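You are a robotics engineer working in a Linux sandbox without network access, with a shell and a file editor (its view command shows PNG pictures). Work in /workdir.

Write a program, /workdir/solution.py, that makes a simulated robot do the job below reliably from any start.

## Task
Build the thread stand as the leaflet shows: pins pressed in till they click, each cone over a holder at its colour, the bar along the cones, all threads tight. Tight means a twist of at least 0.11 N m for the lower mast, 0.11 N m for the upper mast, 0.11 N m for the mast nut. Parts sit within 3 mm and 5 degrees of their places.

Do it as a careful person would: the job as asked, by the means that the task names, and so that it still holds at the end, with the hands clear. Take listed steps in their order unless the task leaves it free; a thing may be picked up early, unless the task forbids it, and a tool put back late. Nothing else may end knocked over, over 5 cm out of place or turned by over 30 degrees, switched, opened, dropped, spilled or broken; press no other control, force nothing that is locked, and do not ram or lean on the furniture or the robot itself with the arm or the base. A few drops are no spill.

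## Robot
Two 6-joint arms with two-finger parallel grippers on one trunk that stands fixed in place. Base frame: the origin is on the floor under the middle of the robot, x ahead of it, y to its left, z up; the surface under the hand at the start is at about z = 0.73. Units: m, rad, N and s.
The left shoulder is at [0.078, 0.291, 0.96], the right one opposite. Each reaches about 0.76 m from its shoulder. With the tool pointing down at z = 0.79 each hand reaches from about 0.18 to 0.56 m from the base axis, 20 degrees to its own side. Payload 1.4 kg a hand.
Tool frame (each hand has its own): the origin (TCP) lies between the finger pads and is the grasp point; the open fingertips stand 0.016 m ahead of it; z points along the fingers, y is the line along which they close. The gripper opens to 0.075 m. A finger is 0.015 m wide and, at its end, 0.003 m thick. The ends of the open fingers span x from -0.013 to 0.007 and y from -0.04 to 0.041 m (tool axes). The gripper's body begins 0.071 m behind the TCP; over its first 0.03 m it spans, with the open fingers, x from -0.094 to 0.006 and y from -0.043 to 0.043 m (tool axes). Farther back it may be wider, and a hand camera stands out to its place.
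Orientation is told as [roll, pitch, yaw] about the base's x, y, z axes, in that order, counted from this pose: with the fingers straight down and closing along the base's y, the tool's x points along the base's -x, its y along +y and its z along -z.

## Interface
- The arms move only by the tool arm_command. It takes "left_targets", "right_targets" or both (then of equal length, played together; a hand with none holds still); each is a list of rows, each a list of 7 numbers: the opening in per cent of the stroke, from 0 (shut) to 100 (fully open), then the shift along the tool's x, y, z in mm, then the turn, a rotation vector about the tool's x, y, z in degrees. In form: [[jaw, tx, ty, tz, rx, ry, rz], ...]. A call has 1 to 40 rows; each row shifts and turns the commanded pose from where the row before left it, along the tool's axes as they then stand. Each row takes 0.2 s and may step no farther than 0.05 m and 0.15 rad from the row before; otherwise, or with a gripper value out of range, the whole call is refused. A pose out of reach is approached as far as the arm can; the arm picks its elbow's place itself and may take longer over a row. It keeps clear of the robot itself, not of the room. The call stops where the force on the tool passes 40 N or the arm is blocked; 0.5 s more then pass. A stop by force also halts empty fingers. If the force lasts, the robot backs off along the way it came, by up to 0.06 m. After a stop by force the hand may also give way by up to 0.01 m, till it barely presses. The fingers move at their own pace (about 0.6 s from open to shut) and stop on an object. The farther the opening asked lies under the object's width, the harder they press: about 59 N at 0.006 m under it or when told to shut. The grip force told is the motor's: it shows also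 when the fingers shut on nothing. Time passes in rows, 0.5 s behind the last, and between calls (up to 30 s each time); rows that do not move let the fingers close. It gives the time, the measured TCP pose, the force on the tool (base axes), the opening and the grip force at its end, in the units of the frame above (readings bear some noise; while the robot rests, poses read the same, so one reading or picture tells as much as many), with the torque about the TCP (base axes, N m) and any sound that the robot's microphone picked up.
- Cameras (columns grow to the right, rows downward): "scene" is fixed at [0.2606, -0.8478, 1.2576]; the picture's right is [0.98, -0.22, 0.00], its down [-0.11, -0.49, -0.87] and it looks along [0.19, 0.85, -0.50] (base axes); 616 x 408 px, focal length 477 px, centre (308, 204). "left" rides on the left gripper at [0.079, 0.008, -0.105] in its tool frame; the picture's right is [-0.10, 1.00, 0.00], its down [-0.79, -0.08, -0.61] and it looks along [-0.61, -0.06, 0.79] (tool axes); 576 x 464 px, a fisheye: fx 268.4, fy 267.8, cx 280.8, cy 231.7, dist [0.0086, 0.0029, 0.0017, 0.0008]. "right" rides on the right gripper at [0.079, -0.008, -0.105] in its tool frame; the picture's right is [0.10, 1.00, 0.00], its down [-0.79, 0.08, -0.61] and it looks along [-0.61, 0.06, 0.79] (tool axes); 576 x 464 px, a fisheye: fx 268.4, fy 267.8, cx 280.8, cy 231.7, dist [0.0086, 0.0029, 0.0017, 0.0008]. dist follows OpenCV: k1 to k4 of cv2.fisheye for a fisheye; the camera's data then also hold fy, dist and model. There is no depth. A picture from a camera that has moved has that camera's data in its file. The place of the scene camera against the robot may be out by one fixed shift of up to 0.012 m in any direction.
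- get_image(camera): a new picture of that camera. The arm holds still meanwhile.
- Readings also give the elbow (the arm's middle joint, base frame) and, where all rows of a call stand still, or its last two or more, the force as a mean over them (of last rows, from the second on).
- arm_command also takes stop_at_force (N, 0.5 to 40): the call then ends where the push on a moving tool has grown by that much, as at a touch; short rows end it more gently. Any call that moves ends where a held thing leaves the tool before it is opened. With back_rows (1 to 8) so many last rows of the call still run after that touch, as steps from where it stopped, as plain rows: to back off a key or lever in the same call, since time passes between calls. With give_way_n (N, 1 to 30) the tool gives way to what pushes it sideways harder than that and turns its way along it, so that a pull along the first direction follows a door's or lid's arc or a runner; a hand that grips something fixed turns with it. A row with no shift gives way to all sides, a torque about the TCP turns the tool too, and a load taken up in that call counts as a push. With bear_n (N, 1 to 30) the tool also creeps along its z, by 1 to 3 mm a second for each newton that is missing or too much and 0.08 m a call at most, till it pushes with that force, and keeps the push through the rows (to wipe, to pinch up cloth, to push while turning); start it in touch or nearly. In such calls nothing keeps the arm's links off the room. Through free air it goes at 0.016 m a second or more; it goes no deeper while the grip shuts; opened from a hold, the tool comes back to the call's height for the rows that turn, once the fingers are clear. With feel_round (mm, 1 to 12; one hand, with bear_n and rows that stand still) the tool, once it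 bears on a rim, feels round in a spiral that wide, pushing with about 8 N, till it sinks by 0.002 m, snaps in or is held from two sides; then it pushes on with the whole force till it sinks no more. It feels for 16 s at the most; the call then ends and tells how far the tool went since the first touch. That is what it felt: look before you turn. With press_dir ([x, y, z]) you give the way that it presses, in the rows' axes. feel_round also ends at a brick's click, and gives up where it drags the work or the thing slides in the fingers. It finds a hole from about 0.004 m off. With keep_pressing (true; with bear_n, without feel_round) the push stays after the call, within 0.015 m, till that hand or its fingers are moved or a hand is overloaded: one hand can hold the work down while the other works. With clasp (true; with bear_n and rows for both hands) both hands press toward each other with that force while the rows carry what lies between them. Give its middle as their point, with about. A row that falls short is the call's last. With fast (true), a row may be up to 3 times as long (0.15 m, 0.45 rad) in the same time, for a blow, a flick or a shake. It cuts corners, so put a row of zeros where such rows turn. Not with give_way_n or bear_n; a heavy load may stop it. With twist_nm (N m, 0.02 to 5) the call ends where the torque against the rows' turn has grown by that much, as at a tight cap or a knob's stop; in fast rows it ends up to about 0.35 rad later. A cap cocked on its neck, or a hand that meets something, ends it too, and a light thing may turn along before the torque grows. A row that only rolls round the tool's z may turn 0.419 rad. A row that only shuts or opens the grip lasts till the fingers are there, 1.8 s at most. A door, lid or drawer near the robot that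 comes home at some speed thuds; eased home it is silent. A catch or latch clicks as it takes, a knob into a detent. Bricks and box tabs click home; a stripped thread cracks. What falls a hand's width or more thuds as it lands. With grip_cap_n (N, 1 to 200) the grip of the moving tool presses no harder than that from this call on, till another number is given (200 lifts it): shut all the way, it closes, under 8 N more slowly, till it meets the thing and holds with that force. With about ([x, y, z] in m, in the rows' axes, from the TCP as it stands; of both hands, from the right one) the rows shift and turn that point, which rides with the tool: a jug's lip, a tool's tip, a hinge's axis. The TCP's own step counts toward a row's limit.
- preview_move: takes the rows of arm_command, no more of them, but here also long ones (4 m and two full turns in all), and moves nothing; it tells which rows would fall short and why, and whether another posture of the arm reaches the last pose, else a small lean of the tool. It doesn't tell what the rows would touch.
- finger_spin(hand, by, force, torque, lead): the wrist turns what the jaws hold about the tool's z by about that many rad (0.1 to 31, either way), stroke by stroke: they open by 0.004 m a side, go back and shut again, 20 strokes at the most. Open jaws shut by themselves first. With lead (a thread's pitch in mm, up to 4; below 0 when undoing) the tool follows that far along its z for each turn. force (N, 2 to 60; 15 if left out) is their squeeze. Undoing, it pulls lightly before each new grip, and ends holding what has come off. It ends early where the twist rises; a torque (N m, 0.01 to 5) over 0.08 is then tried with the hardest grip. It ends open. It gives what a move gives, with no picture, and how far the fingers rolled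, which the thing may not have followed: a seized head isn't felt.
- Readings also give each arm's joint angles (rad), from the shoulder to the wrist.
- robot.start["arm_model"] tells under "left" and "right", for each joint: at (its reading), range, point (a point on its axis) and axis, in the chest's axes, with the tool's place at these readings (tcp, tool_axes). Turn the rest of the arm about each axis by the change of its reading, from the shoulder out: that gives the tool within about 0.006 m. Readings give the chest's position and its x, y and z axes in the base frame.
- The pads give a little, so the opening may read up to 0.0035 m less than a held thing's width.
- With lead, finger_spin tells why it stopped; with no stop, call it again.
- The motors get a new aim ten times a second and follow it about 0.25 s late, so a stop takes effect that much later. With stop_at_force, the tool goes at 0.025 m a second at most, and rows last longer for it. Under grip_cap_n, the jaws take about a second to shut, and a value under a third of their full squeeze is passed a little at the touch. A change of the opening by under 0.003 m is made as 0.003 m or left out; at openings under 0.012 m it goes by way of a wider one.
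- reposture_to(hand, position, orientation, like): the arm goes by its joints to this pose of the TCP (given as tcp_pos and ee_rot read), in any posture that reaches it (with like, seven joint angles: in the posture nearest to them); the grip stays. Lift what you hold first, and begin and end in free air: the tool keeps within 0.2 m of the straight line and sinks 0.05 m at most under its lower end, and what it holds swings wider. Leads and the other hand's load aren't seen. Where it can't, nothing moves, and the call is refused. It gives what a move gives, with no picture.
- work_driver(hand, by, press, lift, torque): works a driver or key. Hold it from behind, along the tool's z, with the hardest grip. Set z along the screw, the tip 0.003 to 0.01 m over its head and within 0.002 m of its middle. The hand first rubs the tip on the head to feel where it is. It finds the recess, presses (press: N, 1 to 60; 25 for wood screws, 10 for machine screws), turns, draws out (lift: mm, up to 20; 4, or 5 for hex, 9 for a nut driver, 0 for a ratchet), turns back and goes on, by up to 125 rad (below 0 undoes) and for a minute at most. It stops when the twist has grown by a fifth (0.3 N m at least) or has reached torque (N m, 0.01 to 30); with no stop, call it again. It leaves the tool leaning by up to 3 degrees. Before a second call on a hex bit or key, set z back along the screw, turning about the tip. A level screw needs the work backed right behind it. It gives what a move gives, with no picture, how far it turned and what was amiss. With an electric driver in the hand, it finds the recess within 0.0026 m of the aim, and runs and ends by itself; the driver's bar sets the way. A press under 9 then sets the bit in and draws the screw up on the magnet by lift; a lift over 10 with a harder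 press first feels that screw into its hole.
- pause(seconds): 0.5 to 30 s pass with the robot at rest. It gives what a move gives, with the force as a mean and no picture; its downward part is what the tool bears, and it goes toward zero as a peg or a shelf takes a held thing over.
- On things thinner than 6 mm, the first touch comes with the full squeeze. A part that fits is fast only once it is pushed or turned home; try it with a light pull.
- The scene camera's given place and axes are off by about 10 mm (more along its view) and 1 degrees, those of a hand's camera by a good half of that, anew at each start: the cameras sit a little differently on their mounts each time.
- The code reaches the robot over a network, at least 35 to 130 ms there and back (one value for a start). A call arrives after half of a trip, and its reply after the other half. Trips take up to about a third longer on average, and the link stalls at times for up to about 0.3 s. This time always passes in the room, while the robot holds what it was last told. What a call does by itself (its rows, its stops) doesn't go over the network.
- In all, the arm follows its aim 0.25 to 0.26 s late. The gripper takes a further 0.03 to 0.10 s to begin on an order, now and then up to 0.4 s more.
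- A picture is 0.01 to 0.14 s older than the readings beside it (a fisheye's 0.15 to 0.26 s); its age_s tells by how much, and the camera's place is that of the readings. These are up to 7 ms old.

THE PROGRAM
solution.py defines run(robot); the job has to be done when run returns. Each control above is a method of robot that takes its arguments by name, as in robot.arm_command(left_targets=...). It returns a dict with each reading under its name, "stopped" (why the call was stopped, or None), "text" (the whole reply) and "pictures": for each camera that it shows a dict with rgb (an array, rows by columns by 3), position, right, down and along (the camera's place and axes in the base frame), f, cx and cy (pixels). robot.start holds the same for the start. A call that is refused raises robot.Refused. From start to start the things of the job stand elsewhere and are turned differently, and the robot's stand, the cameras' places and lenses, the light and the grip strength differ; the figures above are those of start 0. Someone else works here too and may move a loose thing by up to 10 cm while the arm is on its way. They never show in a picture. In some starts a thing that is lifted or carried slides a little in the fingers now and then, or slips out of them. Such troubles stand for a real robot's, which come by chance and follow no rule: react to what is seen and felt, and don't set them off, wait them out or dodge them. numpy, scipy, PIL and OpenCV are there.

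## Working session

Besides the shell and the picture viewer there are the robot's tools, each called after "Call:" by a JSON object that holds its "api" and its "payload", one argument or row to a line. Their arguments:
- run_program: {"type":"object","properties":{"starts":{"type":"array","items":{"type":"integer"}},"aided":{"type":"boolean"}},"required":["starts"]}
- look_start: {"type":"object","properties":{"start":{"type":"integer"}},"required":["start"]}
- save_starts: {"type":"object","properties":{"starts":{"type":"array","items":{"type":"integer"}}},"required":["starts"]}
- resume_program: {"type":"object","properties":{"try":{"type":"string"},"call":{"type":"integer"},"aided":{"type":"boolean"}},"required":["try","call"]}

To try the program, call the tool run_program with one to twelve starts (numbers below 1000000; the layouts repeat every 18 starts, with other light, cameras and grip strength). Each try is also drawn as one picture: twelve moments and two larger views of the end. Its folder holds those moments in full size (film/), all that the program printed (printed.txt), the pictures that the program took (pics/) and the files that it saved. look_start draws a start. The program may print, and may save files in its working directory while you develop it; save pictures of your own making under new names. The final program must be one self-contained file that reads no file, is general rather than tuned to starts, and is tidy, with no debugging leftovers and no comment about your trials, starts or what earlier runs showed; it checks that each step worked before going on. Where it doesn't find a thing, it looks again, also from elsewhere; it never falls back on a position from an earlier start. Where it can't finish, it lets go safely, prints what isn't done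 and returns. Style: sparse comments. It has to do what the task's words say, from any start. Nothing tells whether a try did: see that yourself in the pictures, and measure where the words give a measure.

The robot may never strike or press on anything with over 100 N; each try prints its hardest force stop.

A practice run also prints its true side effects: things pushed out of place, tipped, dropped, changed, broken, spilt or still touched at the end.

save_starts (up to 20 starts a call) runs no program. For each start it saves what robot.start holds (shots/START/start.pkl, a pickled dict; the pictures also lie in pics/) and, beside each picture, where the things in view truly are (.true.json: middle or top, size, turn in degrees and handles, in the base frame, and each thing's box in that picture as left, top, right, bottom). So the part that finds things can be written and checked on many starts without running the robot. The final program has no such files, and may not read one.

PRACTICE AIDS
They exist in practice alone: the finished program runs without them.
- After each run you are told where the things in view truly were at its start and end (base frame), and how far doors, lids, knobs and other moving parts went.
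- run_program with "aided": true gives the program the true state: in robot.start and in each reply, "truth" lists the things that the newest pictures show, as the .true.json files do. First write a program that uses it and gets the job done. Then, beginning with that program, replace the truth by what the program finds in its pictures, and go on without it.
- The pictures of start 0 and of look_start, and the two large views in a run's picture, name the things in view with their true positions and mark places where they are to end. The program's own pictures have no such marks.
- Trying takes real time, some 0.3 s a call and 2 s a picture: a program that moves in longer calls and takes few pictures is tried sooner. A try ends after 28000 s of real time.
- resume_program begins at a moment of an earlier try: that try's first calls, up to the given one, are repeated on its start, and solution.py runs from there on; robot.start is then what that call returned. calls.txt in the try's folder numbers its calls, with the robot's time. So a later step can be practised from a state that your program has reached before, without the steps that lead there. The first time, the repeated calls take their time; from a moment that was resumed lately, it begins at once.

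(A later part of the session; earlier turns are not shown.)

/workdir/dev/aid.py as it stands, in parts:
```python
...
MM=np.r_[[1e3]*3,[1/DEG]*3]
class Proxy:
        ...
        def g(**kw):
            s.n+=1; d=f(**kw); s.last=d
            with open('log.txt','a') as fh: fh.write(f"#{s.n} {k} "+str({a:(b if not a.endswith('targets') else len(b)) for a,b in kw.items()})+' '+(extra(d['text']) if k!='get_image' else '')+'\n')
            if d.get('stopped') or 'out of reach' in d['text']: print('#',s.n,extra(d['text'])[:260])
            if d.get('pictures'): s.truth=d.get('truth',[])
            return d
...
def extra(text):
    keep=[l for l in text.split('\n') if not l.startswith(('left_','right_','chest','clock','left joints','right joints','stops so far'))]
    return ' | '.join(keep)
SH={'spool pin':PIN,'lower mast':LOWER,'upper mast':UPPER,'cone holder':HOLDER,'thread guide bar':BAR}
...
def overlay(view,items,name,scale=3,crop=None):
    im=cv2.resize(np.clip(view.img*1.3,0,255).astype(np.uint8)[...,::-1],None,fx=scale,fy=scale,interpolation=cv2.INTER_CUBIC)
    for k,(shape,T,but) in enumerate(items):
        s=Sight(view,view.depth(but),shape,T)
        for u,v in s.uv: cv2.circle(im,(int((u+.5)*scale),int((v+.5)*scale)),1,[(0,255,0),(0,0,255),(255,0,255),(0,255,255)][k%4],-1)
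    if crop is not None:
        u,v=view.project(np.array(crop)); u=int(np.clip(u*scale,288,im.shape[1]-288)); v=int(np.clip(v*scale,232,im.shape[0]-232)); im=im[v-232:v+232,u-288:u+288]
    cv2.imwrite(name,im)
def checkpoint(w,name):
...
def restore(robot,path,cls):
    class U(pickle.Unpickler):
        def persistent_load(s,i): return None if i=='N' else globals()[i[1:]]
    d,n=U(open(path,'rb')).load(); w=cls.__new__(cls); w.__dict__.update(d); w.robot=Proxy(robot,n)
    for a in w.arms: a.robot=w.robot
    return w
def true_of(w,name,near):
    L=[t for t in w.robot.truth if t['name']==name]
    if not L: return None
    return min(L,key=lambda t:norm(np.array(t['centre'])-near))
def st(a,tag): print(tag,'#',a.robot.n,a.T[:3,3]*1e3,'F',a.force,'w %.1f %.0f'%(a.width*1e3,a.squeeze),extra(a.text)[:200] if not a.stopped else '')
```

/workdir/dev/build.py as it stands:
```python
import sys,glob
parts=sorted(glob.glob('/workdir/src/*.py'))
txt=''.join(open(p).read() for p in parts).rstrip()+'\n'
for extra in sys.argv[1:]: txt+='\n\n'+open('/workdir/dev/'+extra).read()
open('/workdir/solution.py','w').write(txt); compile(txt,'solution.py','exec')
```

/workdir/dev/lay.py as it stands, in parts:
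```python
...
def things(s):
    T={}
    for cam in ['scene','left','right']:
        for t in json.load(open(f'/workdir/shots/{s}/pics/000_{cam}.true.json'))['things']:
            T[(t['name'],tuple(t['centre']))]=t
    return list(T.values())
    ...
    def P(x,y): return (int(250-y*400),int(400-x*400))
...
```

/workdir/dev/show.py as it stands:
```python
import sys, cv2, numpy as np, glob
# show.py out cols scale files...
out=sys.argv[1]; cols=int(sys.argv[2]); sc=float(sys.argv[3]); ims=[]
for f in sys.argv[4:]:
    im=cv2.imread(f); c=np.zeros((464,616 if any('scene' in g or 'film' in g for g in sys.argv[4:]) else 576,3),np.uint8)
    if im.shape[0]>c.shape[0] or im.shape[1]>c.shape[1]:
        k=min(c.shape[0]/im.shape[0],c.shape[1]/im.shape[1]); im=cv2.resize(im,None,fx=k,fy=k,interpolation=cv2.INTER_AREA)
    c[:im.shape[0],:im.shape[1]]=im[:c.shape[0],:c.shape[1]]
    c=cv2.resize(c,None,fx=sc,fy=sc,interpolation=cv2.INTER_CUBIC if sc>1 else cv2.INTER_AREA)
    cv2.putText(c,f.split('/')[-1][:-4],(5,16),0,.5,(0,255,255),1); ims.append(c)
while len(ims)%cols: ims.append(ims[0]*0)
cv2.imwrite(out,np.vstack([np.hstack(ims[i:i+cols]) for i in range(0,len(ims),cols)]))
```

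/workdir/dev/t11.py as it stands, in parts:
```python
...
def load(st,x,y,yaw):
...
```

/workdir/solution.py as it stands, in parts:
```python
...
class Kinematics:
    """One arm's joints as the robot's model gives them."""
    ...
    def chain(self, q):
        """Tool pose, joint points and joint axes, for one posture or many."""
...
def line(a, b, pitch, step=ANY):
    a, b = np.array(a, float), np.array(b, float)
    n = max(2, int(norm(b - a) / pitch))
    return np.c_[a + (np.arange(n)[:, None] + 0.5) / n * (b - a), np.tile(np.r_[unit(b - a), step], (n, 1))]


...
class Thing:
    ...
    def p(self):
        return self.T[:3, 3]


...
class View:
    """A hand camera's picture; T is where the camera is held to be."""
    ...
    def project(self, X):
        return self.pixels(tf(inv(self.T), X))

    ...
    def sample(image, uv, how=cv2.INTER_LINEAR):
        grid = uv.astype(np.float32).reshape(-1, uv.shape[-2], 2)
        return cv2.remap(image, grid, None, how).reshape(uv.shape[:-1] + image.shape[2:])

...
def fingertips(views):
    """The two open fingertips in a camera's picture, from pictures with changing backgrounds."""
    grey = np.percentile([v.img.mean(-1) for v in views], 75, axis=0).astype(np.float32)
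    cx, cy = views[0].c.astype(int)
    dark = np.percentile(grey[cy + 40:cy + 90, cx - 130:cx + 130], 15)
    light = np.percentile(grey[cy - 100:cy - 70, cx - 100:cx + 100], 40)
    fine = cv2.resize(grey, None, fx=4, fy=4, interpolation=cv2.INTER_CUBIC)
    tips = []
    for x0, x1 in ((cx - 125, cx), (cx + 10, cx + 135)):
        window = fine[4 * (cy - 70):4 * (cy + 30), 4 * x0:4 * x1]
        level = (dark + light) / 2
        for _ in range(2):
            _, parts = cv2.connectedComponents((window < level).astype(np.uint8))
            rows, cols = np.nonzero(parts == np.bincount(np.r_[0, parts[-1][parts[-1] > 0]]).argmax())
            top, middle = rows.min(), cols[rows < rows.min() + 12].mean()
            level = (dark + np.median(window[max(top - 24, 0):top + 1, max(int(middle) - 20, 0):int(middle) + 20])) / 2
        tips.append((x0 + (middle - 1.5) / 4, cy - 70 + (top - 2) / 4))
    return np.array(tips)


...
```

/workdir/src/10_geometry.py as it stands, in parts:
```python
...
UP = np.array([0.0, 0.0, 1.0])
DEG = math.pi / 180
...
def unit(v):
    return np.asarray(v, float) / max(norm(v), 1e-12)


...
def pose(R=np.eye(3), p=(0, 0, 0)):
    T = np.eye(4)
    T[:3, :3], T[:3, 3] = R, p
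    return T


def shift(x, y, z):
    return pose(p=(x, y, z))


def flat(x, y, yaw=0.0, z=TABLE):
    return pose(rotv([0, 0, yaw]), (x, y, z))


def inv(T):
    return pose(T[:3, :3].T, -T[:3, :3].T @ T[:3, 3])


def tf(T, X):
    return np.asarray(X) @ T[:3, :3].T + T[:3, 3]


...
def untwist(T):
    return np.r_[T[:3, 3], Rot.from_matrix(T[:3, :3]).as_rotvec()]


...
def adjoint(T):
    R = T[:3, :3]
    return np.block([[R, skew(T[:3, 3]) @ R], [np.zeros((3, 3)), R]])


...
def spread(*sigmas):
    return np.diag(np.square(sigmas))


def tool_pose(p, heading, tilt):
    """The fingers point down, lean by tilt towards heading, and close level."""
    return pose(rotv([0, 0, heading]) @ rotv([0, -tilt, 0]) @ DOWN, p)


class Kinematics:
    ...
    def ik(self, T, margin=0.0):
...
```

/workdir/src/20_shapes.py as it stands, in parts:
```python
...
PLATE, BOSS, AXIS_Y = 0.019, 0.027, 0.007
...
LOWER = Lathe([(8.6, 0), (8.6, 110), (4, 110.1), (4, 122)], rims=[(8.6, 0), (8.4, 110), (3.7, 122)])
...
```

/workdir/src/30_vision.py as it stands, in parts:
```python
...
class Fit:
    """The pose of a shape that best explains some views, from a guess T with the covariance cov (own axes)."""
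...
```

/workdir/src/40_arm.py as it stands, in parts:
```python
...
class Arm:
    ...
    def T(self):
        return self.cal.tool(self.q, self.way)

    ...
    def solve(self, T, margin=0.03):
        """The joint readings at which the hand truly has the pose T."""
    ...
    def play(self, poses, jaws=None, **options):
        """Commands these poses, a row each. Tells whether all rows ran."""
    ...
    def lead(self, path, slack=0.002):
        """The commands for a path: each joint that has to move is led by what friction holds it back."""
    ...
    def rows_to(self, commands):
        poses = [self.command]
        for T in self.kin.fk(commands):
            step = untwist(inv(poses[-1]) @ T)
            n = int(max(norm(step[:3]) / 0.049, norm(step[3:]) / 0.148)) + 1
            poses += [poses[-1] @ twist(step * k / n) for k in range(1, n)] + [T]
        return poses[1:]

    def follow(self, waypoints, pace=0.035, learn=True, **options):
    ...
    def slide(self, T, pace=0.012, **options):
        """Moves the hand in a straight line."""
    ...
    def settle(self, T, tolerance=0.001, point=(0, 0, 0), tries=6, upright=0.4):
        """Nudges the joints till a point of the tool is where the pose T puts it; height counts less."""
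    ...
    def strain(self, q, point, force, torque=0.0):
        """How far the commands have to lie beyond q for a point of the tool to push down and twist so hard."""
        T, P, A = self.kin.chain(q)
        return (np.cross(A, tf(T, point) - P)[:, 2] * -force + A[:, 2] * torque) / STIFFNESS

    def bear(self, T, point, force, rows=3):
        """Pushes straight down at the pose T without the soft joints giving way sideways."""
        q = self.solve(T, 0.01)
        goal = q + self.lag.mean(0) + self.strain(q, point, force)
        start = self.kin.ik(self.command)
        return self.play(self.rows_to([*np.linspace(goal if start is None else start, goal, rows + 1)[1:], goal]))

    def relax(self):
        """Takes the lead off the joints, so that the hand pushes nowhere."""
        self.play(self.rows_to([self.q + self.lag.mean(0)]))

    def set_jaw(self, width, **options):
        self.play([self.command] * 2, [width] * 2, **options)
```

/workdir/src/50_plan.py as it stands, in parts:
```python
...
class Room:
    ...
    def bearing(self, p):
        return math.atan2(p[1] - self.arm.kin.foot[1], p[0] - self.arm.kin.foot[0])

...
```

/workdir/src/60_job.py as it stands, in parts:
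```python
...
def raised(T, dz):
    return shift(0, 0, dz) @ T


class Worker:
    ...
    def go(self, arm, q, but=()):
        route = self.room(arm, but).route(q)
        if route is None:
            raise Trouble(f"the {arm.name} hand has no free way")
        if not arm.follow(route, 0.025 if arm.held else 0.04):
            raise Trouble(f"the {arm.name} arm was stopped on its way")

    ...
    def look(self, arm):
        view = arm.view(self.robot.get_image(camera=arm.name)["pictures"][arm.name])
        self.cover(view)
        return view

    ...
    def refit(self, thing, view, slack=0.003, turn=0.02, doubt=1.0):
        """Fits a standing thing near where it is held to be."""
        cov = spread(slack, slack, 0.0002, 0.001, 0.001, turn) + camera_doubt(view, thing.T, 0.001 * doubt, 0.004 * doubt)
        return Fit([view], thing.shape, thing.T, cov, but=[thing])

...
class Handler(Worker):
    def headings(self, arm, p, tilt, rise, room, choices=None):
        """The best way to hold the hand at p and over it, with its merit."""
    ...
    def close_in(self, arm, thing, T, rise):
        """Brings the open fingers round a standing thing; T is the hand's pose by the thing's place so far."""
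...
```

```bash
cd /workdir
cat > dev/e8.py <<'E'
def run(robot):
    w=restore(robot,'/workdir/runs/009_start12/cal.ck',Handler); a=w.left
    m=[t for t in w.things if t.shape is LOWER][0]
    goal=tf(w.base.T,(0,AXIS_Y,BOSS)); h=.095; tilt=.55
    m1,T1=w.headings(a,m.p+(0,0,h),tilt,.04,w.room(a,[m],width=.04))
    room=w.room(a); T2=tool_pose(goal+(0,0,h),room.bearing(goal)+.8,tilt)
    a.jaw=.04
    w.close_in(a,m,T1,.05); a.set_jaw(0); st(a,'shut')
    G=inv(a.T)@m.T; G=shift(0,-tf(G,(0,0,h))[1],0)@G
    a.held,a.grip=m,G; tip=G[:3,3]
    a.slide(raised(a.T,.04)); st(a,'up'); w.go(a,a.solve(raised(T2,.02)))
    v=w.look(a); f=w.refit(w.base,v)
    A=adjoint(inv(m.T)@a.T); g=Fit([v],LOWER,m.T,A@spread(.001,.0004,.0015,.004,.02,.004)@A.T,but=[m]); print('in hand',untwist(inv(m.T)@g.T)*MM,g.score)
    overlay(v,[(w.base.shape,f.T,[w.base]),(LOWER,g.T,[m])],'o0.png')
    a.grip=inv(a.T)@g.T; tip=a.grip[:3,3]
    w.top=tf(f.T,(0,AXIS_Y,BOSS+.012)); w.T2=T2
    checkpoint(w,'held')
    top=w.top; R=T2[:3,:3]; out=-R[:,0]*(1,1,0); out=unit(out); side=np.cross(UP,out)
    def at(x,y,z): return pose(R,top+(x*out+y*side+z*UP)/1000-R@tip)
    def now(): d=(tf(a.T,tip)-top)*1e3; return np.array([d@out,d@side,d[2]])
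    for x,y in[(5,0),(3,0),(-3,0),(0,3),(0,-3),(1.5,0),(-1.5,0),(0,0)]:
        a.slide(at(x,y,3)); a.settle(at(x,y,3),.0007,tip); s0=now()
        a.slide(at(x,y,-2),pace=.002,learn=False); s1=now(); F1=a.force[2]
        a.bear(at(x,y,-2),tip,3); s2=now(); F2=a.force[2]
        a.bear(at(x,y,-2),tip,6); s3=now(); F3=a.force[2]
        print((x,y),s0,s1,F1,s2,F2,s3,F3,extra(a.text)); v=w.look(a); print('     ',true_of(w,'lower mast',goal))
        if (x,y)!=(0,0): a.relax(); a.slide(raised(a.T,.005-now()[2]/1000),learn=False)
    checkpoint(w,'on')
E
python3 dev/build.py aid.py e8.py
```

```text
(no output)
```

Call:
{"api": "resume_program", "payload": {
  "try": "009_start12",
  "call": 43,
  "aided": true
}}

```text
start 12: the program ran to its end; ended at 194 s after 106 calls; force stops 0; side effects: cone mast low is still touched; picture: runs/016_start12/film.png
truly, at the start (base frame, m): cone stand base middle [0.455, 0.005, 0.749], turned 95.0 degrees; cone holder middle [0.261, 0.479, 0.748], turned 17.0 degrees; brown thread cone middle [0.378, -0.368, 0.785], turned 78.0 degrees; cone holder middle [0.262, 0.305, 0.748], turned 122.0 degrees; blue thread cone middle [0.248, -0.215, 0.785], turned 0.0 degrees; cone holder middle [0.258, 0.226, 0.748], turned 122.0 degrees; black thread cone middle [0.5, -0.25, 0.785], turned 138.0 degrees; cone holder middle [0.302, 0.135, 0.748], turned -122.0 degrees; red thread cone middle [0.338, -0.467, 0.785], turned 128.0 degrees; thread guide bar middle [0.321, -0.101, 0.736], turned -91.0 degrees; spool pin middle [0.337, 0.437, 0.776], turned 9.0 degrees; spool pin middle [0.344, 0.394, 0.776], turned 9.0 degrees; spool pin middle [0.351, 0.35, 0.776], turned 9.0 degrees; spool pin middle [0.358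, 0.307, 0.776], turned 9.0 degrees; lower mast middle [0.489, 0.345, 0.807], turned 20.0 degrees; upper mast middle [0.51, 0.289, 0.804], turned 20.0 degrees
truly, at the end (base frame, m): cone stand base middle [0.454, 0.005, 0.749], turned 95.0 degrees; cone holder middle [0.261, 0.479, 0.748], turned 17.0 degrees; brown thread cone middle [0.378, -0.368, 0.785], turned 78.0 degrees; cone holder middle [0.262, 0.305, 0.748], turned 122.0 degrees; blue thread cone middle [0.248, -0.215, 0.785], turned 0.0 degrees; cone holder middle [0.258, 0.226, 0.748], turned 122.0 degrees; black thread cone middle [0.5, -0.25, 0.785], turned 138.0 degrees; cone holder middle [0.302, 0.135, 0.748], turned -122.0 degrees; red thread cone middle [0.338, -0.467, 0.785], turned 128.0 degrees; thread guide bar middle [0.321, -0.101, 0.736], turned -91.0 degrees; spool pin middle [0.337, 0.437, 0.776], turned 9.0 degrees; spool pin middle [0.344, 0.394, 0.776], turned 9.0 degrees; spool pin middle [0.351, 0.35, 0.776], turned 9.0 degrees; spool pin middle [0.358, 0.307, 0.776], turned 9.0 degrees; lower mast middle [0.448, 0.005, 0.822], turned 21.0 degrees; upper mast middle [0.509, 0.289, 0.804], turned 22.0 degrees
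lower mast [ 0.17  1.15 -0.28  0.16 -0.07  0.01] 0.810528218375158 113
lower mast [-0.35 -0.28  0.75  0.06 -0.11 -0.01] 0.7940641483427993 113
shut # 48 [486.6  347.71 839.26] F [0.1 1.4 3.1] w 16.6 53 
up # 49 [486.64 347.56 874.12] F [-0.5  0.3 -4.4] w 16.6 54 
in hand [ 0.25  0.26  0.08  0.06 -0.27  0.  ] 0.8025708043179534
checkpoint held call 51
(5, 0) [4.61 0.82 3.35] [ 3.1  -0.39  0.1 ] 4.2 [ 2.84 -0.55 -0.  ] 3.3 [ 2.59 -0.19 -0.8 ] 6.8 
      {'name': 'lower mast', 'centre': [0.452, 0.004, 0.83], 'size': [0.018, 0.018, 0.122], 'yaw': 22.0, 'tilt': 0, 'foot_top_z': [0.769, 0.891]}
(3, 0) [1.91 0.67 3.15] [-0.18  1.25 -5.97] 0.2 [-0.32  1.12 -6.48] 0.6 [-0.93  1.28 -8.38] 3.0 
      {'name': 'lower mast', 'centre': [0.448, 0.005, 0.822], 'size': [0.018, 0.018, 0.122], 'yaw': 22.0, 'tilt': 0, 'foot_top_z': [0.761, 0.883]}
(-3, 0) [-3.2  -0.06  2.6 ] [-3.47 -0.13  0.1 ] 3.6 [-3.53  0.48  0.01] 2.7 [-3.99  0.13 -0.7 ] 7.2 
      {'name': 'lower mast', 'centre': [0.445, 0.004, 0.83], 'size': [0.018, 0.018, 0.122], 'yaw': 22.0, 'tilt': 1, 'foot_top_z': [0.769, 0.891]}
(0, 3) [-0.16  2.48  3.59] [-1.05  0.99 -4.75] 0.7 [-1.38  1.31 -5.16] 0.5 [-0.92  0.88 -8.57] 1.6 
      {'name': 'lower mast', 'centre': [0.448, 0.005, 0.822], 'size': [0.018, 0.018, 0.122], 'yaw': 22.0, 'tilt': 0, 'foot_top_z': [0.761, 0.883]}
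(0, -3) [ 0.37 -3.3   3.38] [ 1.57 -3.28  0.19] -0.5 [ 1.14 -3.22 -0.11] 4.0 [ 0.91 -2.88 -0.8 ] 5.5 
      {'name': 'lower mast', 'centre': [0.45, 0.001, 0.83], 'size': [0.018, 0.018, 0.122], 'yaw': 22.0, 'tilt': 0, 'foot_top_z': [0.769, 0.891]}
(1.5, 0) [ 1.66 -0.9   3.07] [-0.38  0.85 -8.04] 1.8 [-0.39  1.05 -7.84] 0.8 [-1.2   1.38 -8.44] 1.5 
      {'name': 'lower mast', 'centre': [0.448, 0.005, 0.822], 'size': [0.018, 0.018, 0.122], 'yaw': 22.0, 'tilt': 0, 'foot_top_z': [0.761, 0.883]}
(-1.5, 0) [-1.19 -0.55  5.03] [-0.95 -0.08 -2.16] 1.2 [-1.87  0.85 -4.65] 1.0 [-1.78  1.18 -8.35] 2.3 
      {'name': 'lower mast', 'centre': [0.448, 0.005, 0.822], 'size': [0.018, 0.018, 0.122], 'yaw': 21.0, 'tilt': 0, 'foot_top_z': [0.761, 0.883]}
(0, 0) [-0.22 -0.18  3.42] [-1.04  0.75 -0.86] 0.5 [-1.56  1.31 -3.25] -0.5 [-1.98  1.49 -8.15] 2.8 
      {'name': 'lower mast', 'centre': [0.448, 0.005, 0.822], 'size': [0.018, 0.018, 0.122], 'yaw': 21.0, 'tilt': 0, 'foot_top_z': [0.761, 0.883]}
checkpoint on call 149
```

```bash
cd /workdir; cat > dev/e9.py <<'E'
def run(robot):
    w=restore(robot,'/workdir/runs/016_start12/on.ck',Handler); a=w.left
    m=a.held; a.relax(); axis=tf(a.T@a.grip,(0,0,0)); room=w.room(a); b=room.bearing(axis); T0=a.T
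    h0=math.atan2(T0[1,2],T0[0,2]); print(h0-b)
    def at(h,dz): return shift(*axis)@flat(0,0,b+h-h0,dz)@shift(*-axis)@T0
    dz=0; h=h0-b
    for k in range(16):
        hs=np.linspace(h,-.9,18)[1:]
        path=np.array([a.q]+[a.solve(at(x,dz-.0005*(h-x)/1.8),.01) for x in hs])
        cmd,_=a.lead(path); cmd=cmd+np.array([a.strain(q,(0,0,0),2) for q in path[1:]])
        z0=a.T[2,3]
        ran=a.play(a.rows_to(cmd),twist_nm=.3)
        hh=math.atan2(a.T[1,2],a.T[0,2])-b
        print(k,'end h %.3f dz %.1f'%(hh,(a.T[2,3]-z0)*1e3),(tf(a.T,a.grip[:3,3])-axis)*1e3,'F',a.force,'M',a.moment,'lag',(cmd[-1]-a.q)*1e3,a.width,extra(a.text))
        v=w.look(a); t=true_of(w,'lower mast',axis); print('     ',t['foot_top_z'],t['yaw'],t['tilt'],true_of(w,'cone stand base',axis)['yaw'])
        if not ran: break
        a.relax(); a.set_jaw(.035)
        a.follow([a.solve(at(x,dz),.01) for x in np.linspace(hh,.9,10)[1:]],.03); h=.9
        print('     back',(tf(a.T,a.grip[:3,3])-axis)*1e3,end=' ')
        a.set_jaw(0); print((tf(a.T,a.grip[:3,3])-axis)*1e3,a.force,a.moment)
    checkpoint(w,'tight')
E
python3 dev/build.py aid.py e9.py
```

```text
(no output)
```

Call:
{"api": "resume_program", "payload": {
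  "try": "016_start12",
  "call": 149,
  "aided": true
}}

```text
start 12: the program ran to its end; ended at 319 s after 63 calls; force stops 0; side effects: cone mast low is still touched; picture: runs/017_start12/film.png
truly, at the start (base frame, m): cone stand base middle [0.455, 0.005, 0.749], turned 95.0 degrees; cone holder middle [0.261, 0.479, 0.748], turned 17.0 degrees; brown thread cone middle [0.378, -0.368, 0.785], turned 78.0 degrees; cone holder middle [0.262, 0.305, 0.748], turned 122.0 degrees; blue thread cone middle [0.248, -0.215, 0.785], turned 0.0 degrees; cone holder middle [0.258, 0.226, 0.748], turned 122.0 degrees; black thread cone middle [0.5, -0.25, 0.785], turned 138.0 degrees; cone holder middle [0.302, 0.135, 0.748], turned -122.0 degrees; red thread cone middle [0.338, -0.467, 0.785], turned 128.0 degrees; thread guide bar middle [0.321, -0.101, 0.736], turned -91.0 degrees; spool pin middle [0.337, 0.437, 0.776], turned 9.0 degrees; spool pin middle [0.344, 0.394, 0.776], turned 9.0 degrees; spool pin middle [0.351, 0.35, 0.776], turned 9.0 degrees; spool pin middle [0.358, 0.307, 0.776], turned 9.0 degrees; lower mast middle [0.489, 0.345, 0.807], turned 20.0 degrees; upper mast middle [0.51, 0.289, 0.804], turned 20.0 degrees
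truly, at the end (base frame, m): cone stand base middle [0.454, 0.006, 0.749], turned 95.0 degrees; cone holder middle [0.261, 0.479, 0.748], turned 17.0 degrees; brown thread cone middle [0.378, -0.368, 0.785], turned 78.0 degrees; cone holder middle [0.262, 0.305, 0.748], turned 122.0 degrees; blue thread cone middle [0.248, -0.215, 0.785], turned 0.0 degrees; cone holder middle [0.258, 0.226, 0.748], turned 122.0 degrees; black thread cone middle [0.5, -0.25, 0.785], turned 138.0 degrees; red thread cone middle [0.338, -0.467, 0.785], turned 128.0 degrees; thread guide bar middle [0.321, -0.101, 0.736], turned -91.0 degrees; spool pin middle [0.337, 0.437, 0.776], turned 9.0 degrees; spool pin middle [0.344, 0.394, 0.776], turned 9.0 degrees; spool pin middle [0.351, 0.35, 0.776], turned 9.0 degrees; spool pin middle [0.358, 0.307, 0.776], turned 9.0 degrees; lower mast middle [0.448, 0.005, 0.818], turned 22.0 degrees; leaflet middle [0.746, -0.084, 0.863], turned -106.0 degrees; pin block middle [0.348, 0.372, 0.744], turned -81.0 degrees
.01  0.05 -0.03]
2 end h -0.898 dz -0.8 [ 0.89 -4.34  1.37] F [-7.1  3.4  0.8] M [-0.12  0.35  0.1 ] lag [  1.94  25.7   -6.68  26.6   14.35 -18.14] 0.0166 
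      [0.76, 0.882] 80.0 0 95.0
     back [ 1.65 -0.14  0.68] [ 1.93 -0.19  0.99] [0.1 0.5 2. ] [-0.1   0.15 -0.06]
3 end h -0.901 dz -1.1 [-0.23 -4.18 -0.14] F [-8.6  5.   1.7] M [-0.13  0.26  0.12] lag [  1.55  22.37  -5.61  27.85  14.12 -24.68] 0.0166 
      [0.759, 0.881] -22.0 0 95.0
     back [2.23 1.74 1.51] [ 2.44 -0.48  1.65] [-4.5  5.4 -0.1] [-0.09 -0.02 -0.05]
4 end h -0.889 dz -0.9 [ 1.1  -3.43  0.78] F [-4.4  2.   0.3] M [0.   0.46 0.08] lag [  2.23  33.21 -19.35  41.04  12.1  -23.63] 0.0166 
      [0.759, 0.881] -124.0 0 95.0
     back [ 1.26  1.77 -0.31] [2.16 0.22 0.05] [-1.5  0.9  0.5] [-0.12  0.08  0.01]
5 end h -0.892 dz -1.0 [ 0.9  -4.14 -0.93] F [-2.5  0.9  0.6] M [0.02 0.6  0.09] lag [  2.85  26.3  -15.12  41.99  13.66 -27.85] 0.0166 
      [0.759, 0.881] 133.0 0 95.0
     back [1.1  1.16 0.67] [1.91 0.06 0.36] [-4.3  5.2  0.2] [-0.1   0.01 -0.06]
6 end h -0.893 dz -0.7 [ 0.42 -4.52 -0.32] F [-4.7  2.2  0. ] M [-0.08  0.39  0.1 ] lag [  2.18  31.12 -19.89  43.7   15.39 -23.08] 0.0166 
      [0.758, 0.88] 31.0 0 95.0
     back [ 1.01  3.3  -0.37] [ 1.72 -0.45 -0.26] [-3.2  3.2 -0.4] [-0.06  0.03 -0.08]
7 end h -0.894 dz -1.0 [ 0.46 -3.65 -1.22] F [-9.6  5.6  0.4] M [-0.22  0.16  0.1 ] lag [  1.45  29.43 -20.38  43.1   11.72 -24.17] 0.0166 
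      [0.758, 0.88] -72.0 0 95.0
     back [0.27 1.81 0.29] [1.01 0.26 0.57] [-3.2  4.3 -0.2] [-0.23  0.02 -0.08]
8 end h -0.906 dz -0.8 [ 0.93 -1.9  -0.24] F [-0.7  0.1 -0.4] M [-0.09  0.36  0.05] lag [  6.03  26.67  -9.3   25.91  14.61 -14.72] 0.0166 
      [0.758, 0.88] -174.0 0 95.0
     back [0.5  1.56 0.97] [ 1.16 -0.12  1.35] [-2.7  3.4  0.3] [-0.11  0.02 -0.04]
9 end h -0.902 dz -1.0 [ 0.12 -3.28  0.38] F [-3.3  0.5  1.1] M [-0.13  0.38  0.06] lag [  0.83  30.47 -10.57  25.69  10.61 -16.65] 0.0166 
      [0.757, 0.879] 83.0 0 95.0
     back [1.45 1.16 1.01] [ 1.49 -0.09  1.09] [-4.1  5.   0.1] [-0.15 -0.02  0.01]
# 211 stopped in row 12 (left hand): the torque grew by the amount asked; the commanded pose is now the measured one
10 end h -0.203 dz -0.1 [ 1.29 -1.43  0.97] F [-0.3 -0.6  0.7] M [ 0.09  0.   -0.1 ] lag [ -58.72  146.01 -226.17  338.11 -325.14 -741.16] 0.0166 stopped in row 12 (left hand): the torque grew by the amount asked; the commanded pose is now the measured one
      [0.757, 0.879] 22.0 0 95.0
checkpoint tight call 212
```

```bash
cd /workdir; head -8 runs/017_start12/printed.txt; cat > dev/e10.py <<'E'
def run(robot):
    w=restore(robot,'/workdir/runs/017_start12/tight.ck',Handler); a=w.left
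    axis=tf(a.T@a.grip,(0,0,0))
    def hd(): return math.atan2(a.T[1,2],a.T[0,2])
    h0=hd()
    def tw(t):
        g=a.q+a.lag.mean(0)+a.strain(a.q,(0,0,0),1,-t)
        a.play(a.rows_to([*np.linspace(a.kin.ik(a.command),g,4)[1:],g,g,g]))
        v=w.look(a); tr=true_of(w,'lower mast',axis)
        print(t,'%.1f'%((hd()-h0)/DEG),a.force,a.moment,tr['yaw'],tr['foot_top_z'],true_of(w,'cone stand base',axis)['yaw'],extra(a.text))
    for t in (0,-.1,-.15,-.2,-.25,-.3,-.35,-.4,-.45,0,.1,.15,.2,.25,.3,.35,.4,.5,.6,.7,.8,.9,1.0,1.2,1.4,0): tw(t)
    for t in w.robot.truth:
        if t['name'] not in SH and 'cone' not in t['name']: print(t)
E
python3 dev/build.py aid.py e10.py
```

```text
0.8109422764778337
0 end h -0.887 dz -1.1 [ 1.79 -0.09 -1.09] F [-9.7  3.7  0.4] M [0.08 0.08 0.09] lag [  2.77  24.25 -21.24  28.02   4.16 -22.91] 0.0166 
      [0.76, 0.883] -76.0 0 95.0
     back [ 4.82 -2.04  3.44] [4.25 0.68 3.61] [-4.6  4.9 -0.4] [-0.11 -0.11 -0.07]
1 end h -0.890 dz -0.9 [ 1.45 -5.51  2.77] F [-6.7  2.8  0.7] M [-0.12  0.31  0.07] lag [  0.35  29.45 -12.4   31.71  13.67 -23.69] 0.0166 
      [0.76, 0.882] -178.0 0 95.0
     back [ 2.77 -0.87  2.16] [3.1  0.69 2.12] [-1.2  1.3  0.5] [ 0.01  0.05 -0.03]
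2 end h -0.898 dz -0.8 [ 0.89 -4.34  1.37] F [-7.1  3.4  0.8] M [-0.12  0.35  0.1 ] lag [  1.94  25.7   -6.68  26.6   14.35 -18.14] 0.0166 
```

Call:
{"api": "resume_program", "payload": {
  "try": "017_start12",
  "call": 212,
  "aided": true
}}

```text
start 12: the program ran to its end; ended at 368 s after 52 calls; force stops 0; side effects: cone mast low is still touched; picture: runs/018_start12/film.png
truly, at the start (base frame, m): cone stand base middle [0.455, 0.005, 0.749], turned 95.0 degrees; cone holder middle [0.261, 0.479, 0.748], turned 17.0 degrees; brown thread cone middle [0.378, -0.368, 0.785], turned 78.0 degrees; cone holder middle [0.262, 0.305, 0.748], turned 122.0 degrees; blue thread cone middle [0.248, -0.215, 0.785], turned 0.0 degrees; cone holder middle [0.258, 0.226, 0.748], turned 122.0 degrees; black thread cone middle [0.5, -0.25, 0.785], turned 138.0 degrees; cone holder middle [0.302, 0.135, 0.748], turned -122.0 degrees; red thread cone middle [0.338, -0.467, 0.785], turned 128.0 degrees; thread guide bar middle [0.321, -0.101, 0.736], turned -91.0 degrees; spool pin middle [0.337, 0.437, 0.776], turned 9.0 degrees; spool pin middle [0.344, 0.394, 0.776], turned 9.0 degrees; spool pin middle [0.351, 0.35, 0.776], turned 9.0 degrees; spool pin middle [0.358, 0.307, 0.776], turned 9.0 degrees; lower mast middle [0.489, 0.345, 0.807], turned 20.0 degrees; upper mast middle [0.51, 0.289, 0.804], turned 20.0 degrees
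truly, at the end (base frame, m): cone stand base middle [0.454, 0.006, 0.749], turned 95.0 degrees; cone holder middle [0.261, 0.479, 0.748], turned 17.0 degrees; brown thread cone middle [0.378, -0.368, 0.785], turned 78.0 degrees; cone holder middle [0.262, 0.305, 0.748], turned 122.0 degrees; blue thread cone middle [0.248, -0.215, 0.785], turned 0.0 degrees; cone holder middle [0.258, 0.226, 0.748], turned 122.0 degrees; black thread cone middle [0.5, -0.25, 0.785], turned 138.0 degrees; red thread cone middle [0.338, -0.467, 0.785], turned 128.0 degrees; thread guide bar middle [0.321, -0.101, 0.736], turned -91.0 degrees; spool pin middle [0.337, 0.437, 0.776], turned 9.0 degrees; spool pin middle [0.344, 0.394, 0.776], turned 9.0 degrees; spool pin middle [0.351, 0.35, 0.776], turned 9.0 degrees; spool pin middle [0.358, 0.307, 0.776], turned 9.0 degrees; lower mast middle [0.448, 0.005, 0.818], turned 22.0 degrees; leaflet middle [0.746, -0.084, 0.863], turned -106.0 degrees; pin block middle [0.348, 0.372, 0.744], turned -81.0 degrees
0 0.1 [-4.2  3.2 -0.6] [-0.07 -0.12 -0.11] 22.0 [0.757, 0.879] 95.0 
-0.1 0.1 [-2.4  2.3 -0.3] [-0.11 -0.09 -0.18] 22.0 [0.757, 0.879] 95.0 
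-0.15 0.1 [-2.7  2.   1.1] [-0.09 -0.1  -0.17] 22.0 [0.757, 0.879] 95.0 
-0.2 0.2 [-3.7  3.1  0.5] [-0.09 -0.09 -0.19] 22.0 [0.757, 0.879] 95.0 
-0.25 0.6 [-1.7  2.1 -0.4] [-0.09 -0.2  -0.23] 22.0 [0.757, 0.879] 95.0 
-0.3 0.8 [-3.4  2.6 -0.9] [-0.06 -0.23 -0.25] 22.0 [0.757, 0.879] 95.0 
-0.35 1.2 [-1.5  2.  -0.2] [-0.08 -0.24 -0.24] 22.0 [0.757, 0.879] 95.0 
-0.4 1.8 [-1.5  0.3 -0.2] [-0.11 -0.27 -0.24] 23.0 [0.757, 0.879] 95.0 
-0.45 2.7 [-1.8  0.3  0.8] [-0.05 -0.29 -0.27] 24.0 [0.757, 0.879] 95.0 
0 2.6 [-3.5  2.3 -0.2] [-0.09 -0.26  0.01] 24.0 [0.757, 0.879] 95.0 
0.1 2.5 [-3.9  2.8  0.1] [-0.1  -0.25  0.02] 24.0 [0.757, 0.879] 95.0 
0.15 2.4 [-6.1  4.6  0. ] [-0.14 -0.26  0.09] 24.0 [0.757, 0.879] 95.0 
0.2 2.2 [-4.   4.7 -0.2] [-0.24 -0.14  0.02] 24.0 [0.757, 0.879] 95.0 
0.25 2.2 [-3.3  2.7  0.1] [-0.21 -0.1   0.05] 24.0 [0.757, 0.879] 95.0 
0.3 2.2 [-0.9  2.4 -0.1] [-0.14 -0.05  0.12] 24.0 [0.757, 0.879] 95.0 
0.35 2.1 [-1.8  1.8  0.6] [-0.16 -0.03  0.1 ] 24.0 [0.757, 0.879] 95.0 
0.4 2.0 [-2.3  1.3  0.7] [-0.19 -0.04  0.23] 24.0 [0.757, 0.879] 95.0 
0.5 1.7 [-1.7  2.   0.8] [-0.27  0.02  0.24] 24.0 [0.757, 0.879] 95.0 
0.6 1.1 [-3.   2.2  0.2] [-0.26  0.09  0.28] 23.0 [0.757, 0.879] 95.0 
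0.7 -0.0 [-1.7  2.9 -0.2] [-0.27  0.24  0.25] 22.0 [0.757, 0.879] 95.0 
0.8 -0.8 [-1.8  3.9 -0.4] [-0.24  0.19  0.42] 21.0 [0.757, 0.879] 95.0 
0.9 -1.3 [-1.5  1.8 -0.4] [-0.33  0.1   0.51] 21.0 [0.757, 0.879] 95.0 
1.0 -2.1 [-3.5  3.1 -0.1] [-0.39  0.15  0.5 ] 21.0 [0.757, 0.879] 95.0 
1.2 -4.2 [-3.   4.1  0.2] [-0.37  0.17  0.35] 21.0 [0.757, 0.879] 95.0 
1.4 -6.9 [0.3 2.8 1. ] [-0.51  0.34  0.39] 21.0 [0.757, 0.879] 95.0 
0 -6.6 [-3.1  2.8  0.2] [-0.25  0.05 -0.06] 22.0 [0.757, 0.879] 95.0 
{'name': 'leaflet', 'centre': [0.746, -0.084, 0.863], 'size': [0.42, 0.193, 0.265], 'yaw': -106.0, 'tilt': 0, 'foot_top_z': [0.73, 0.995]}
{'name': 'pin block', 'centre': [0.348, 0.372, 0.744], 'size': [0.18, 0.044, 0.028], 'yaw': -81.0, 'tilt': 0, 'foot_top_z': [0.73, 0.758]}
```

```bash
cd /workdir
python3 dev/show.py v/m.png 4 0.8 $(for s in 0 1 2 3 4 5 6 7 8 10 11 14; do echo shots/$s/pics/000_left.png; done)
```

```text
(no output)
```

View /workdir/v/m.png

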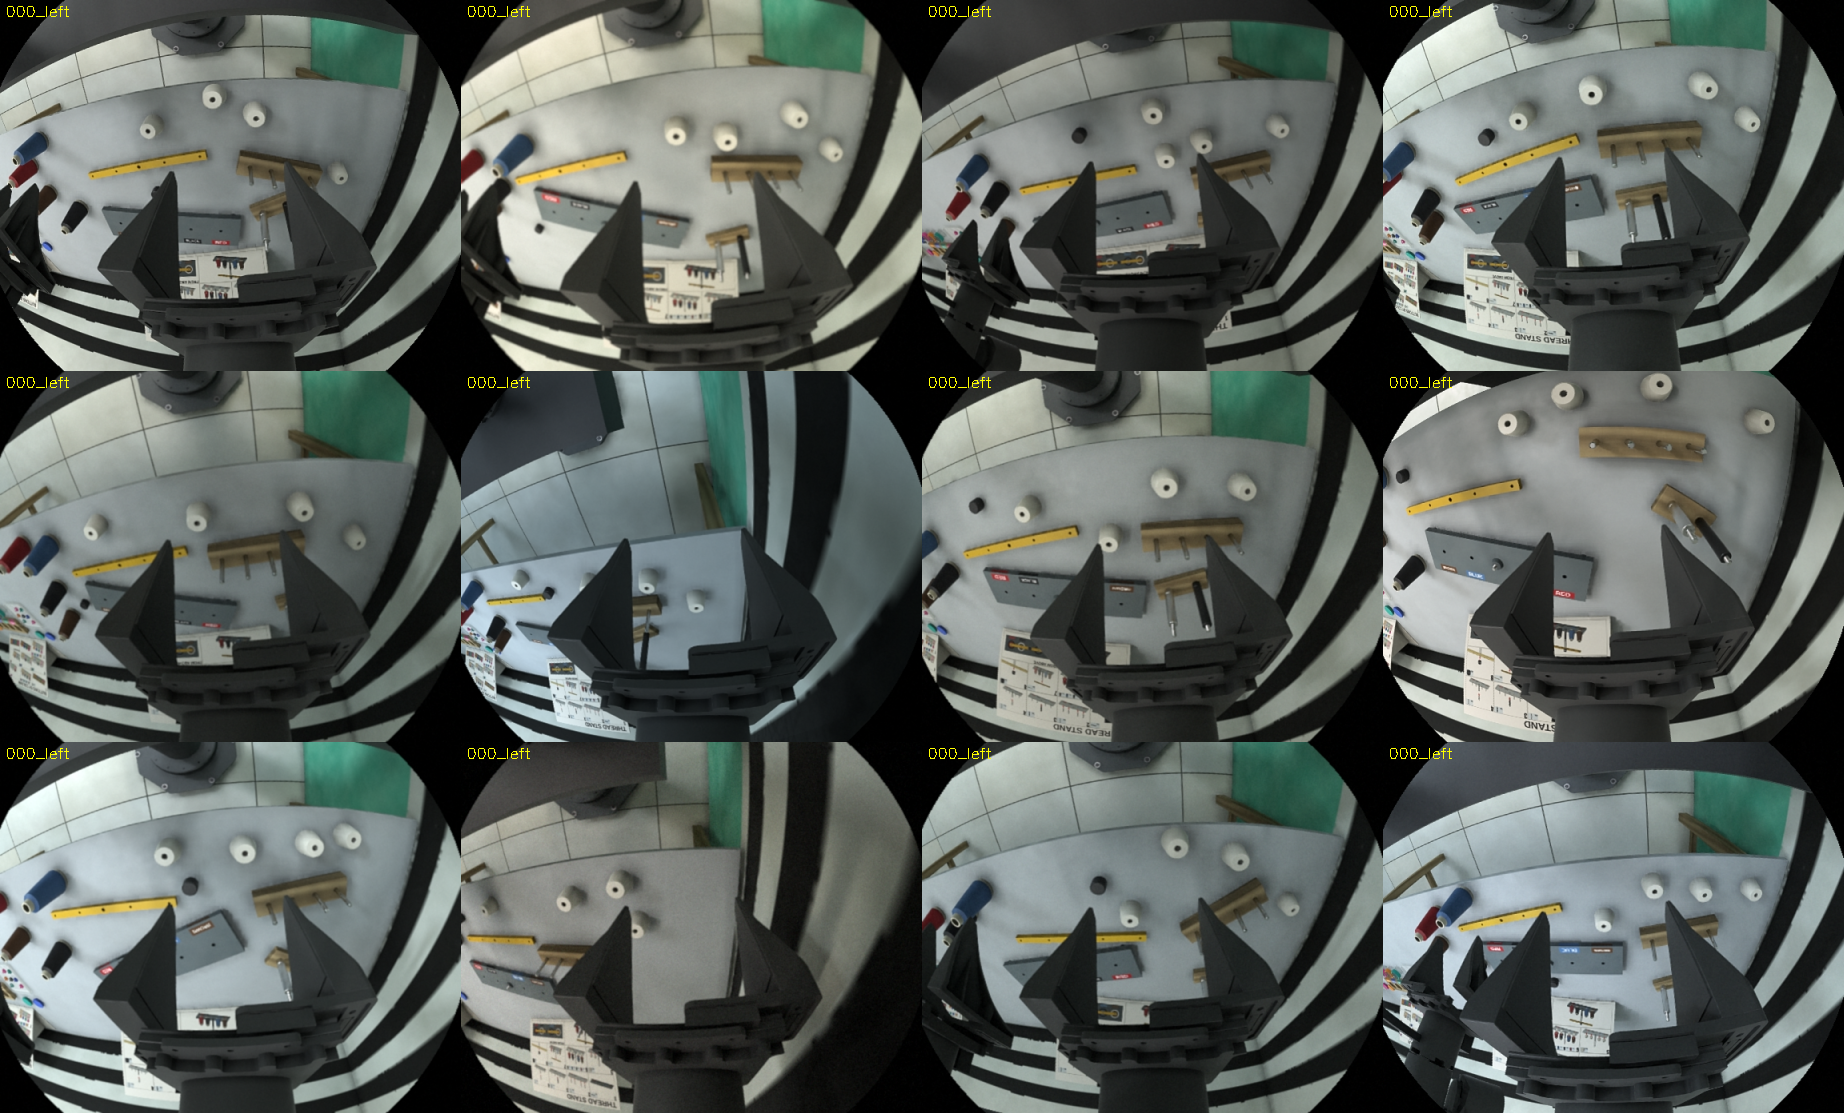

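```bash
cd /workdir; cat > dev/t20.py <<'E'
import sys,pickle; sys.path[:0]=['/workdir','/workdir/dev']
from solution import *
from lay import things
for s in range(18):
    d=pickle.load(open(f'/workdir/shots/{s}/start.pkl','rb'))
    b=[t for t in things(s) if 'base' in t['name']][0]; B=flat(*b['centre'][:2],b['yaw']*DEG); p=tf(B,(0,AXIS_Y,.033))
    row=[]
    for n in('left','right'):
        k=Kinematics(d['arm_model'][n],np.array(d['chest position'])); h=math.atan2(p[1]-k.foot[1],p[0]-k.foot[0])
        ok=[t for t in range(0,90,2) if k.ik(shift(*p)@tool_pose((0,0,0),h,t*DEG)@shift(-.003,0,-.010),.07) is not None]
        row.append('%s r=%.3f tilt>=%s'%(n,norm((p-k.foot)[:2]),ok[:1]))
    ms=[t['centre'] for t in things(s) if 'mast' in t['name'] and 'nut' not in t['name']]
    print(s,b['centre'][:2],b['yaw'],row,[m[:2] for m in ms],'ymax',max(t['centre'][1] for t in things(s)),min(t['centre'][1] for t in things(s)))
k=Kinematics(d['arm_model']['left'],np.array(d['chest position']))
print(k.upper,k.fore,k.sign,k.ref)
for q3 in np.arange(0,.8,.1):
    q=k.ref.copy(); q[2]=q3; T,P,A=k.chain(q); print(q3,norm(P[3]-P[1]))
E
python3 dev/t20.py
```

```text
0 [0.63, -0.038] 85.0 ['left r=0.656 tilt>=[42]', 'right r=0.621 tilt>=[32]'] [[0.551, 0.269], [0.576, 0.215]] ymax 0.385 -0.447
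1 [0.573, -0.108] -111.0 ['left r=0.662 tilt>=[42]', 'right r=0.553 tilt>=[18]'] [[0.667, 0.216], [0.681, 0.157]] ymax 0.403 -0.491
2 [0.583, -0.115] 97.0 ['left r=0.663 tilt>=[42]', 'right r=0.548 tilt>=[16]'] [[0.622, 0.238], [0.623, 0.178]] ymax 0.329 -0.547
3 [0.567, -0.02] -85.0 ['left r=0.605 tilt>=[28]', 'right r=0.585 tilt>=[24]'] [[0.565, 0.296], [0.57, 0.237]] ymax 0.48 -0.365
4 [0.636, -0.1] 73.0 ['left r=0.695 tilt>=[52]', 'right r=0.604 tilt>=[28]'] [[0.641, 0.284], [0.658, 0.226]] ymax 0.358 -0.438
5 [0.697, 0.01] 80.0 ['left r=0.693 tilt>=[52]', 'right r=0.703 tilt>=[54]'] [[0.652, 0.324], [0.68, 0.271]] ymax 0.475 -0.441
6 [0.572, 0.001] -99.0 ['left r=0.599 tilt>=[28]', 'right r=0.599 tilt>=[28]'] [[0.556, 0.307], [0.571, 0.248]] ymax 0.376 -0.483
7 [0.499, 0.046] 73.0 ['left r=0.500 tilt>=[6]', 'right r=0.555 tilt>=[18]'] [[0.437, 0.441], [0.405, 0.39]] ymax 0.542 -0.387
8 [0.575, -0.048] -68.0 ['left r=0.625 tilt>=[34]', 'right r=0.580 tilt>=[24]'] [[0.628, 0.285], [0.597, 0.233]] ymax 0.346 -0.467
9 [0.515, 0.008] -95.0 ['left r=0.547 tilt>=[16]', 'right r=0.555 tilt>=[18]'] [[0.553, 0.326], [0.58, 0.273]] ymax 0.49 -0.461
10 [0.611, -0.138] -97.0 ['left r=0.710 tilt>=[56]', 'right r=0.581 tilt>=[24]'] [[0.64, 0.226], [0.655, 0.168]] ymax 0.356 -0.504
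11 [0.653, -0.156] 97.0 ['left r=0.743 tilt>=[70]', 'right r=0.603 tilt>=[28]'] [[0.703, 0.264], [0.709, 0.204]] ymax 0.373 -0.513
12 [0.455, 0.005] 95.0 ['left r=0.488 tilt>=[2]', 'right r=0.493 tilt>=[4]'] [[0.489, 0.345], [0.51, 0.289]] ymax 0.479 -0.467
13 [0.531, -0.088] -93.0 ['left r=0.616 tilt>=[32]', 'right r=0.523 tilt>=[10]'] [[0.635, 0.267], [0.638, 0.207]] ymax 0.346 -0.562
14 [0.569, -0.099] -94.0 ['left r=0.652 tilt>=[40]', 'right r=0.554 tilt>=[18]'] [[0.691, 0.266], [0.711, 0.209]] ymax 0.39 -0.456
15 [0.618, 0.011] -101.0 ['left r=0.635 tilt>=[36]', 'right r=0.644 tilt>=[38]'] [[0.611, 0.326], [0.626, 0.267]] ymax 0.48 -0.32
16 [0.517, 0.079] 86.0 ['left r=0.501 tilt>=[6]', 'right r=0.589 tilt>=[26]'] [[0.585, 0.433], [0.593, 0.374]] ymax 0.485 -0.383
17 [0.548, -0.019] -88.0 ['left r=0.589 tilt>=[26]', 'right r=0.569 tilt>=[20]'] [[0.679, 0.285], [0.66, 0.228]] ymax 0.377 -0.468
[-0.    0.26] [0.25 0.06] [-1.  1.  1.  1.  1. -1.] [0.   0.   1.57 1.57 1.57 0.  ]
0.0 0.5124844247253424
0.1 0.5149349882575205
0.2 0.5160991483266084
0.30000000000000004 0.5159739906356277
0.4 0.5145598284957948
0.5 0.5118602020567644
0.6000000000000001 0.5078818696107633
0.7000000000000001 0.5026347910008971
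```

```bash
cd /workdir; cat > dev/t21.py <<'E'
import sys,pickle; sys.path[:0]=['/workdir','/workdir/dev']
from solution import *
ims=[]
X,Y=np.meshgrid(np.arange(1.0,0.05,-.004),np.arange(.85,-.85,-.004),indexing='ij'); P=np.stack([X,Y,0*X+.73],-1)
for s in range(18):
    d=pickle.load(open(f'/workdir/shots/{s}/start.pkl','rb')); out=np.zeros(X.shape+(3,),np.uint8)
    for n,m in(('left',Y>0),('right',Y<=0)):
        v=View(d['pictures'][n]); im=v.sample(v.img,v.project(P)); out[m]=np.clip(im*1.3,0,255)[m]
    out=out[...,::-1].copy()
    for y in(.4,.5,.6,-.5,-.6): cv2.line(out,(int((.85-y)/.004),0),(int((.85-y)/.004),300),(0,255,0),1)
    for x in(.2,.3,.4): cv2.line(out,(0,int((1-x)/.004)),(500,int((1-x)/.004)),(0,0,255),1)
    cv2.putText(out,f"{s} {np.round(d['left_tcp_pos'],2)}",(5,16),0,.5,(0,255,255),1); ims.append(out)
ims+=[ims[0]*0]*2
cv2.imwrite('v/m.png',np.vstack([np.hstack(ims[4*i:4*i+4]) for i in range(5)]))
E
python3 dev/t21.py
```

```text
(no output)
```

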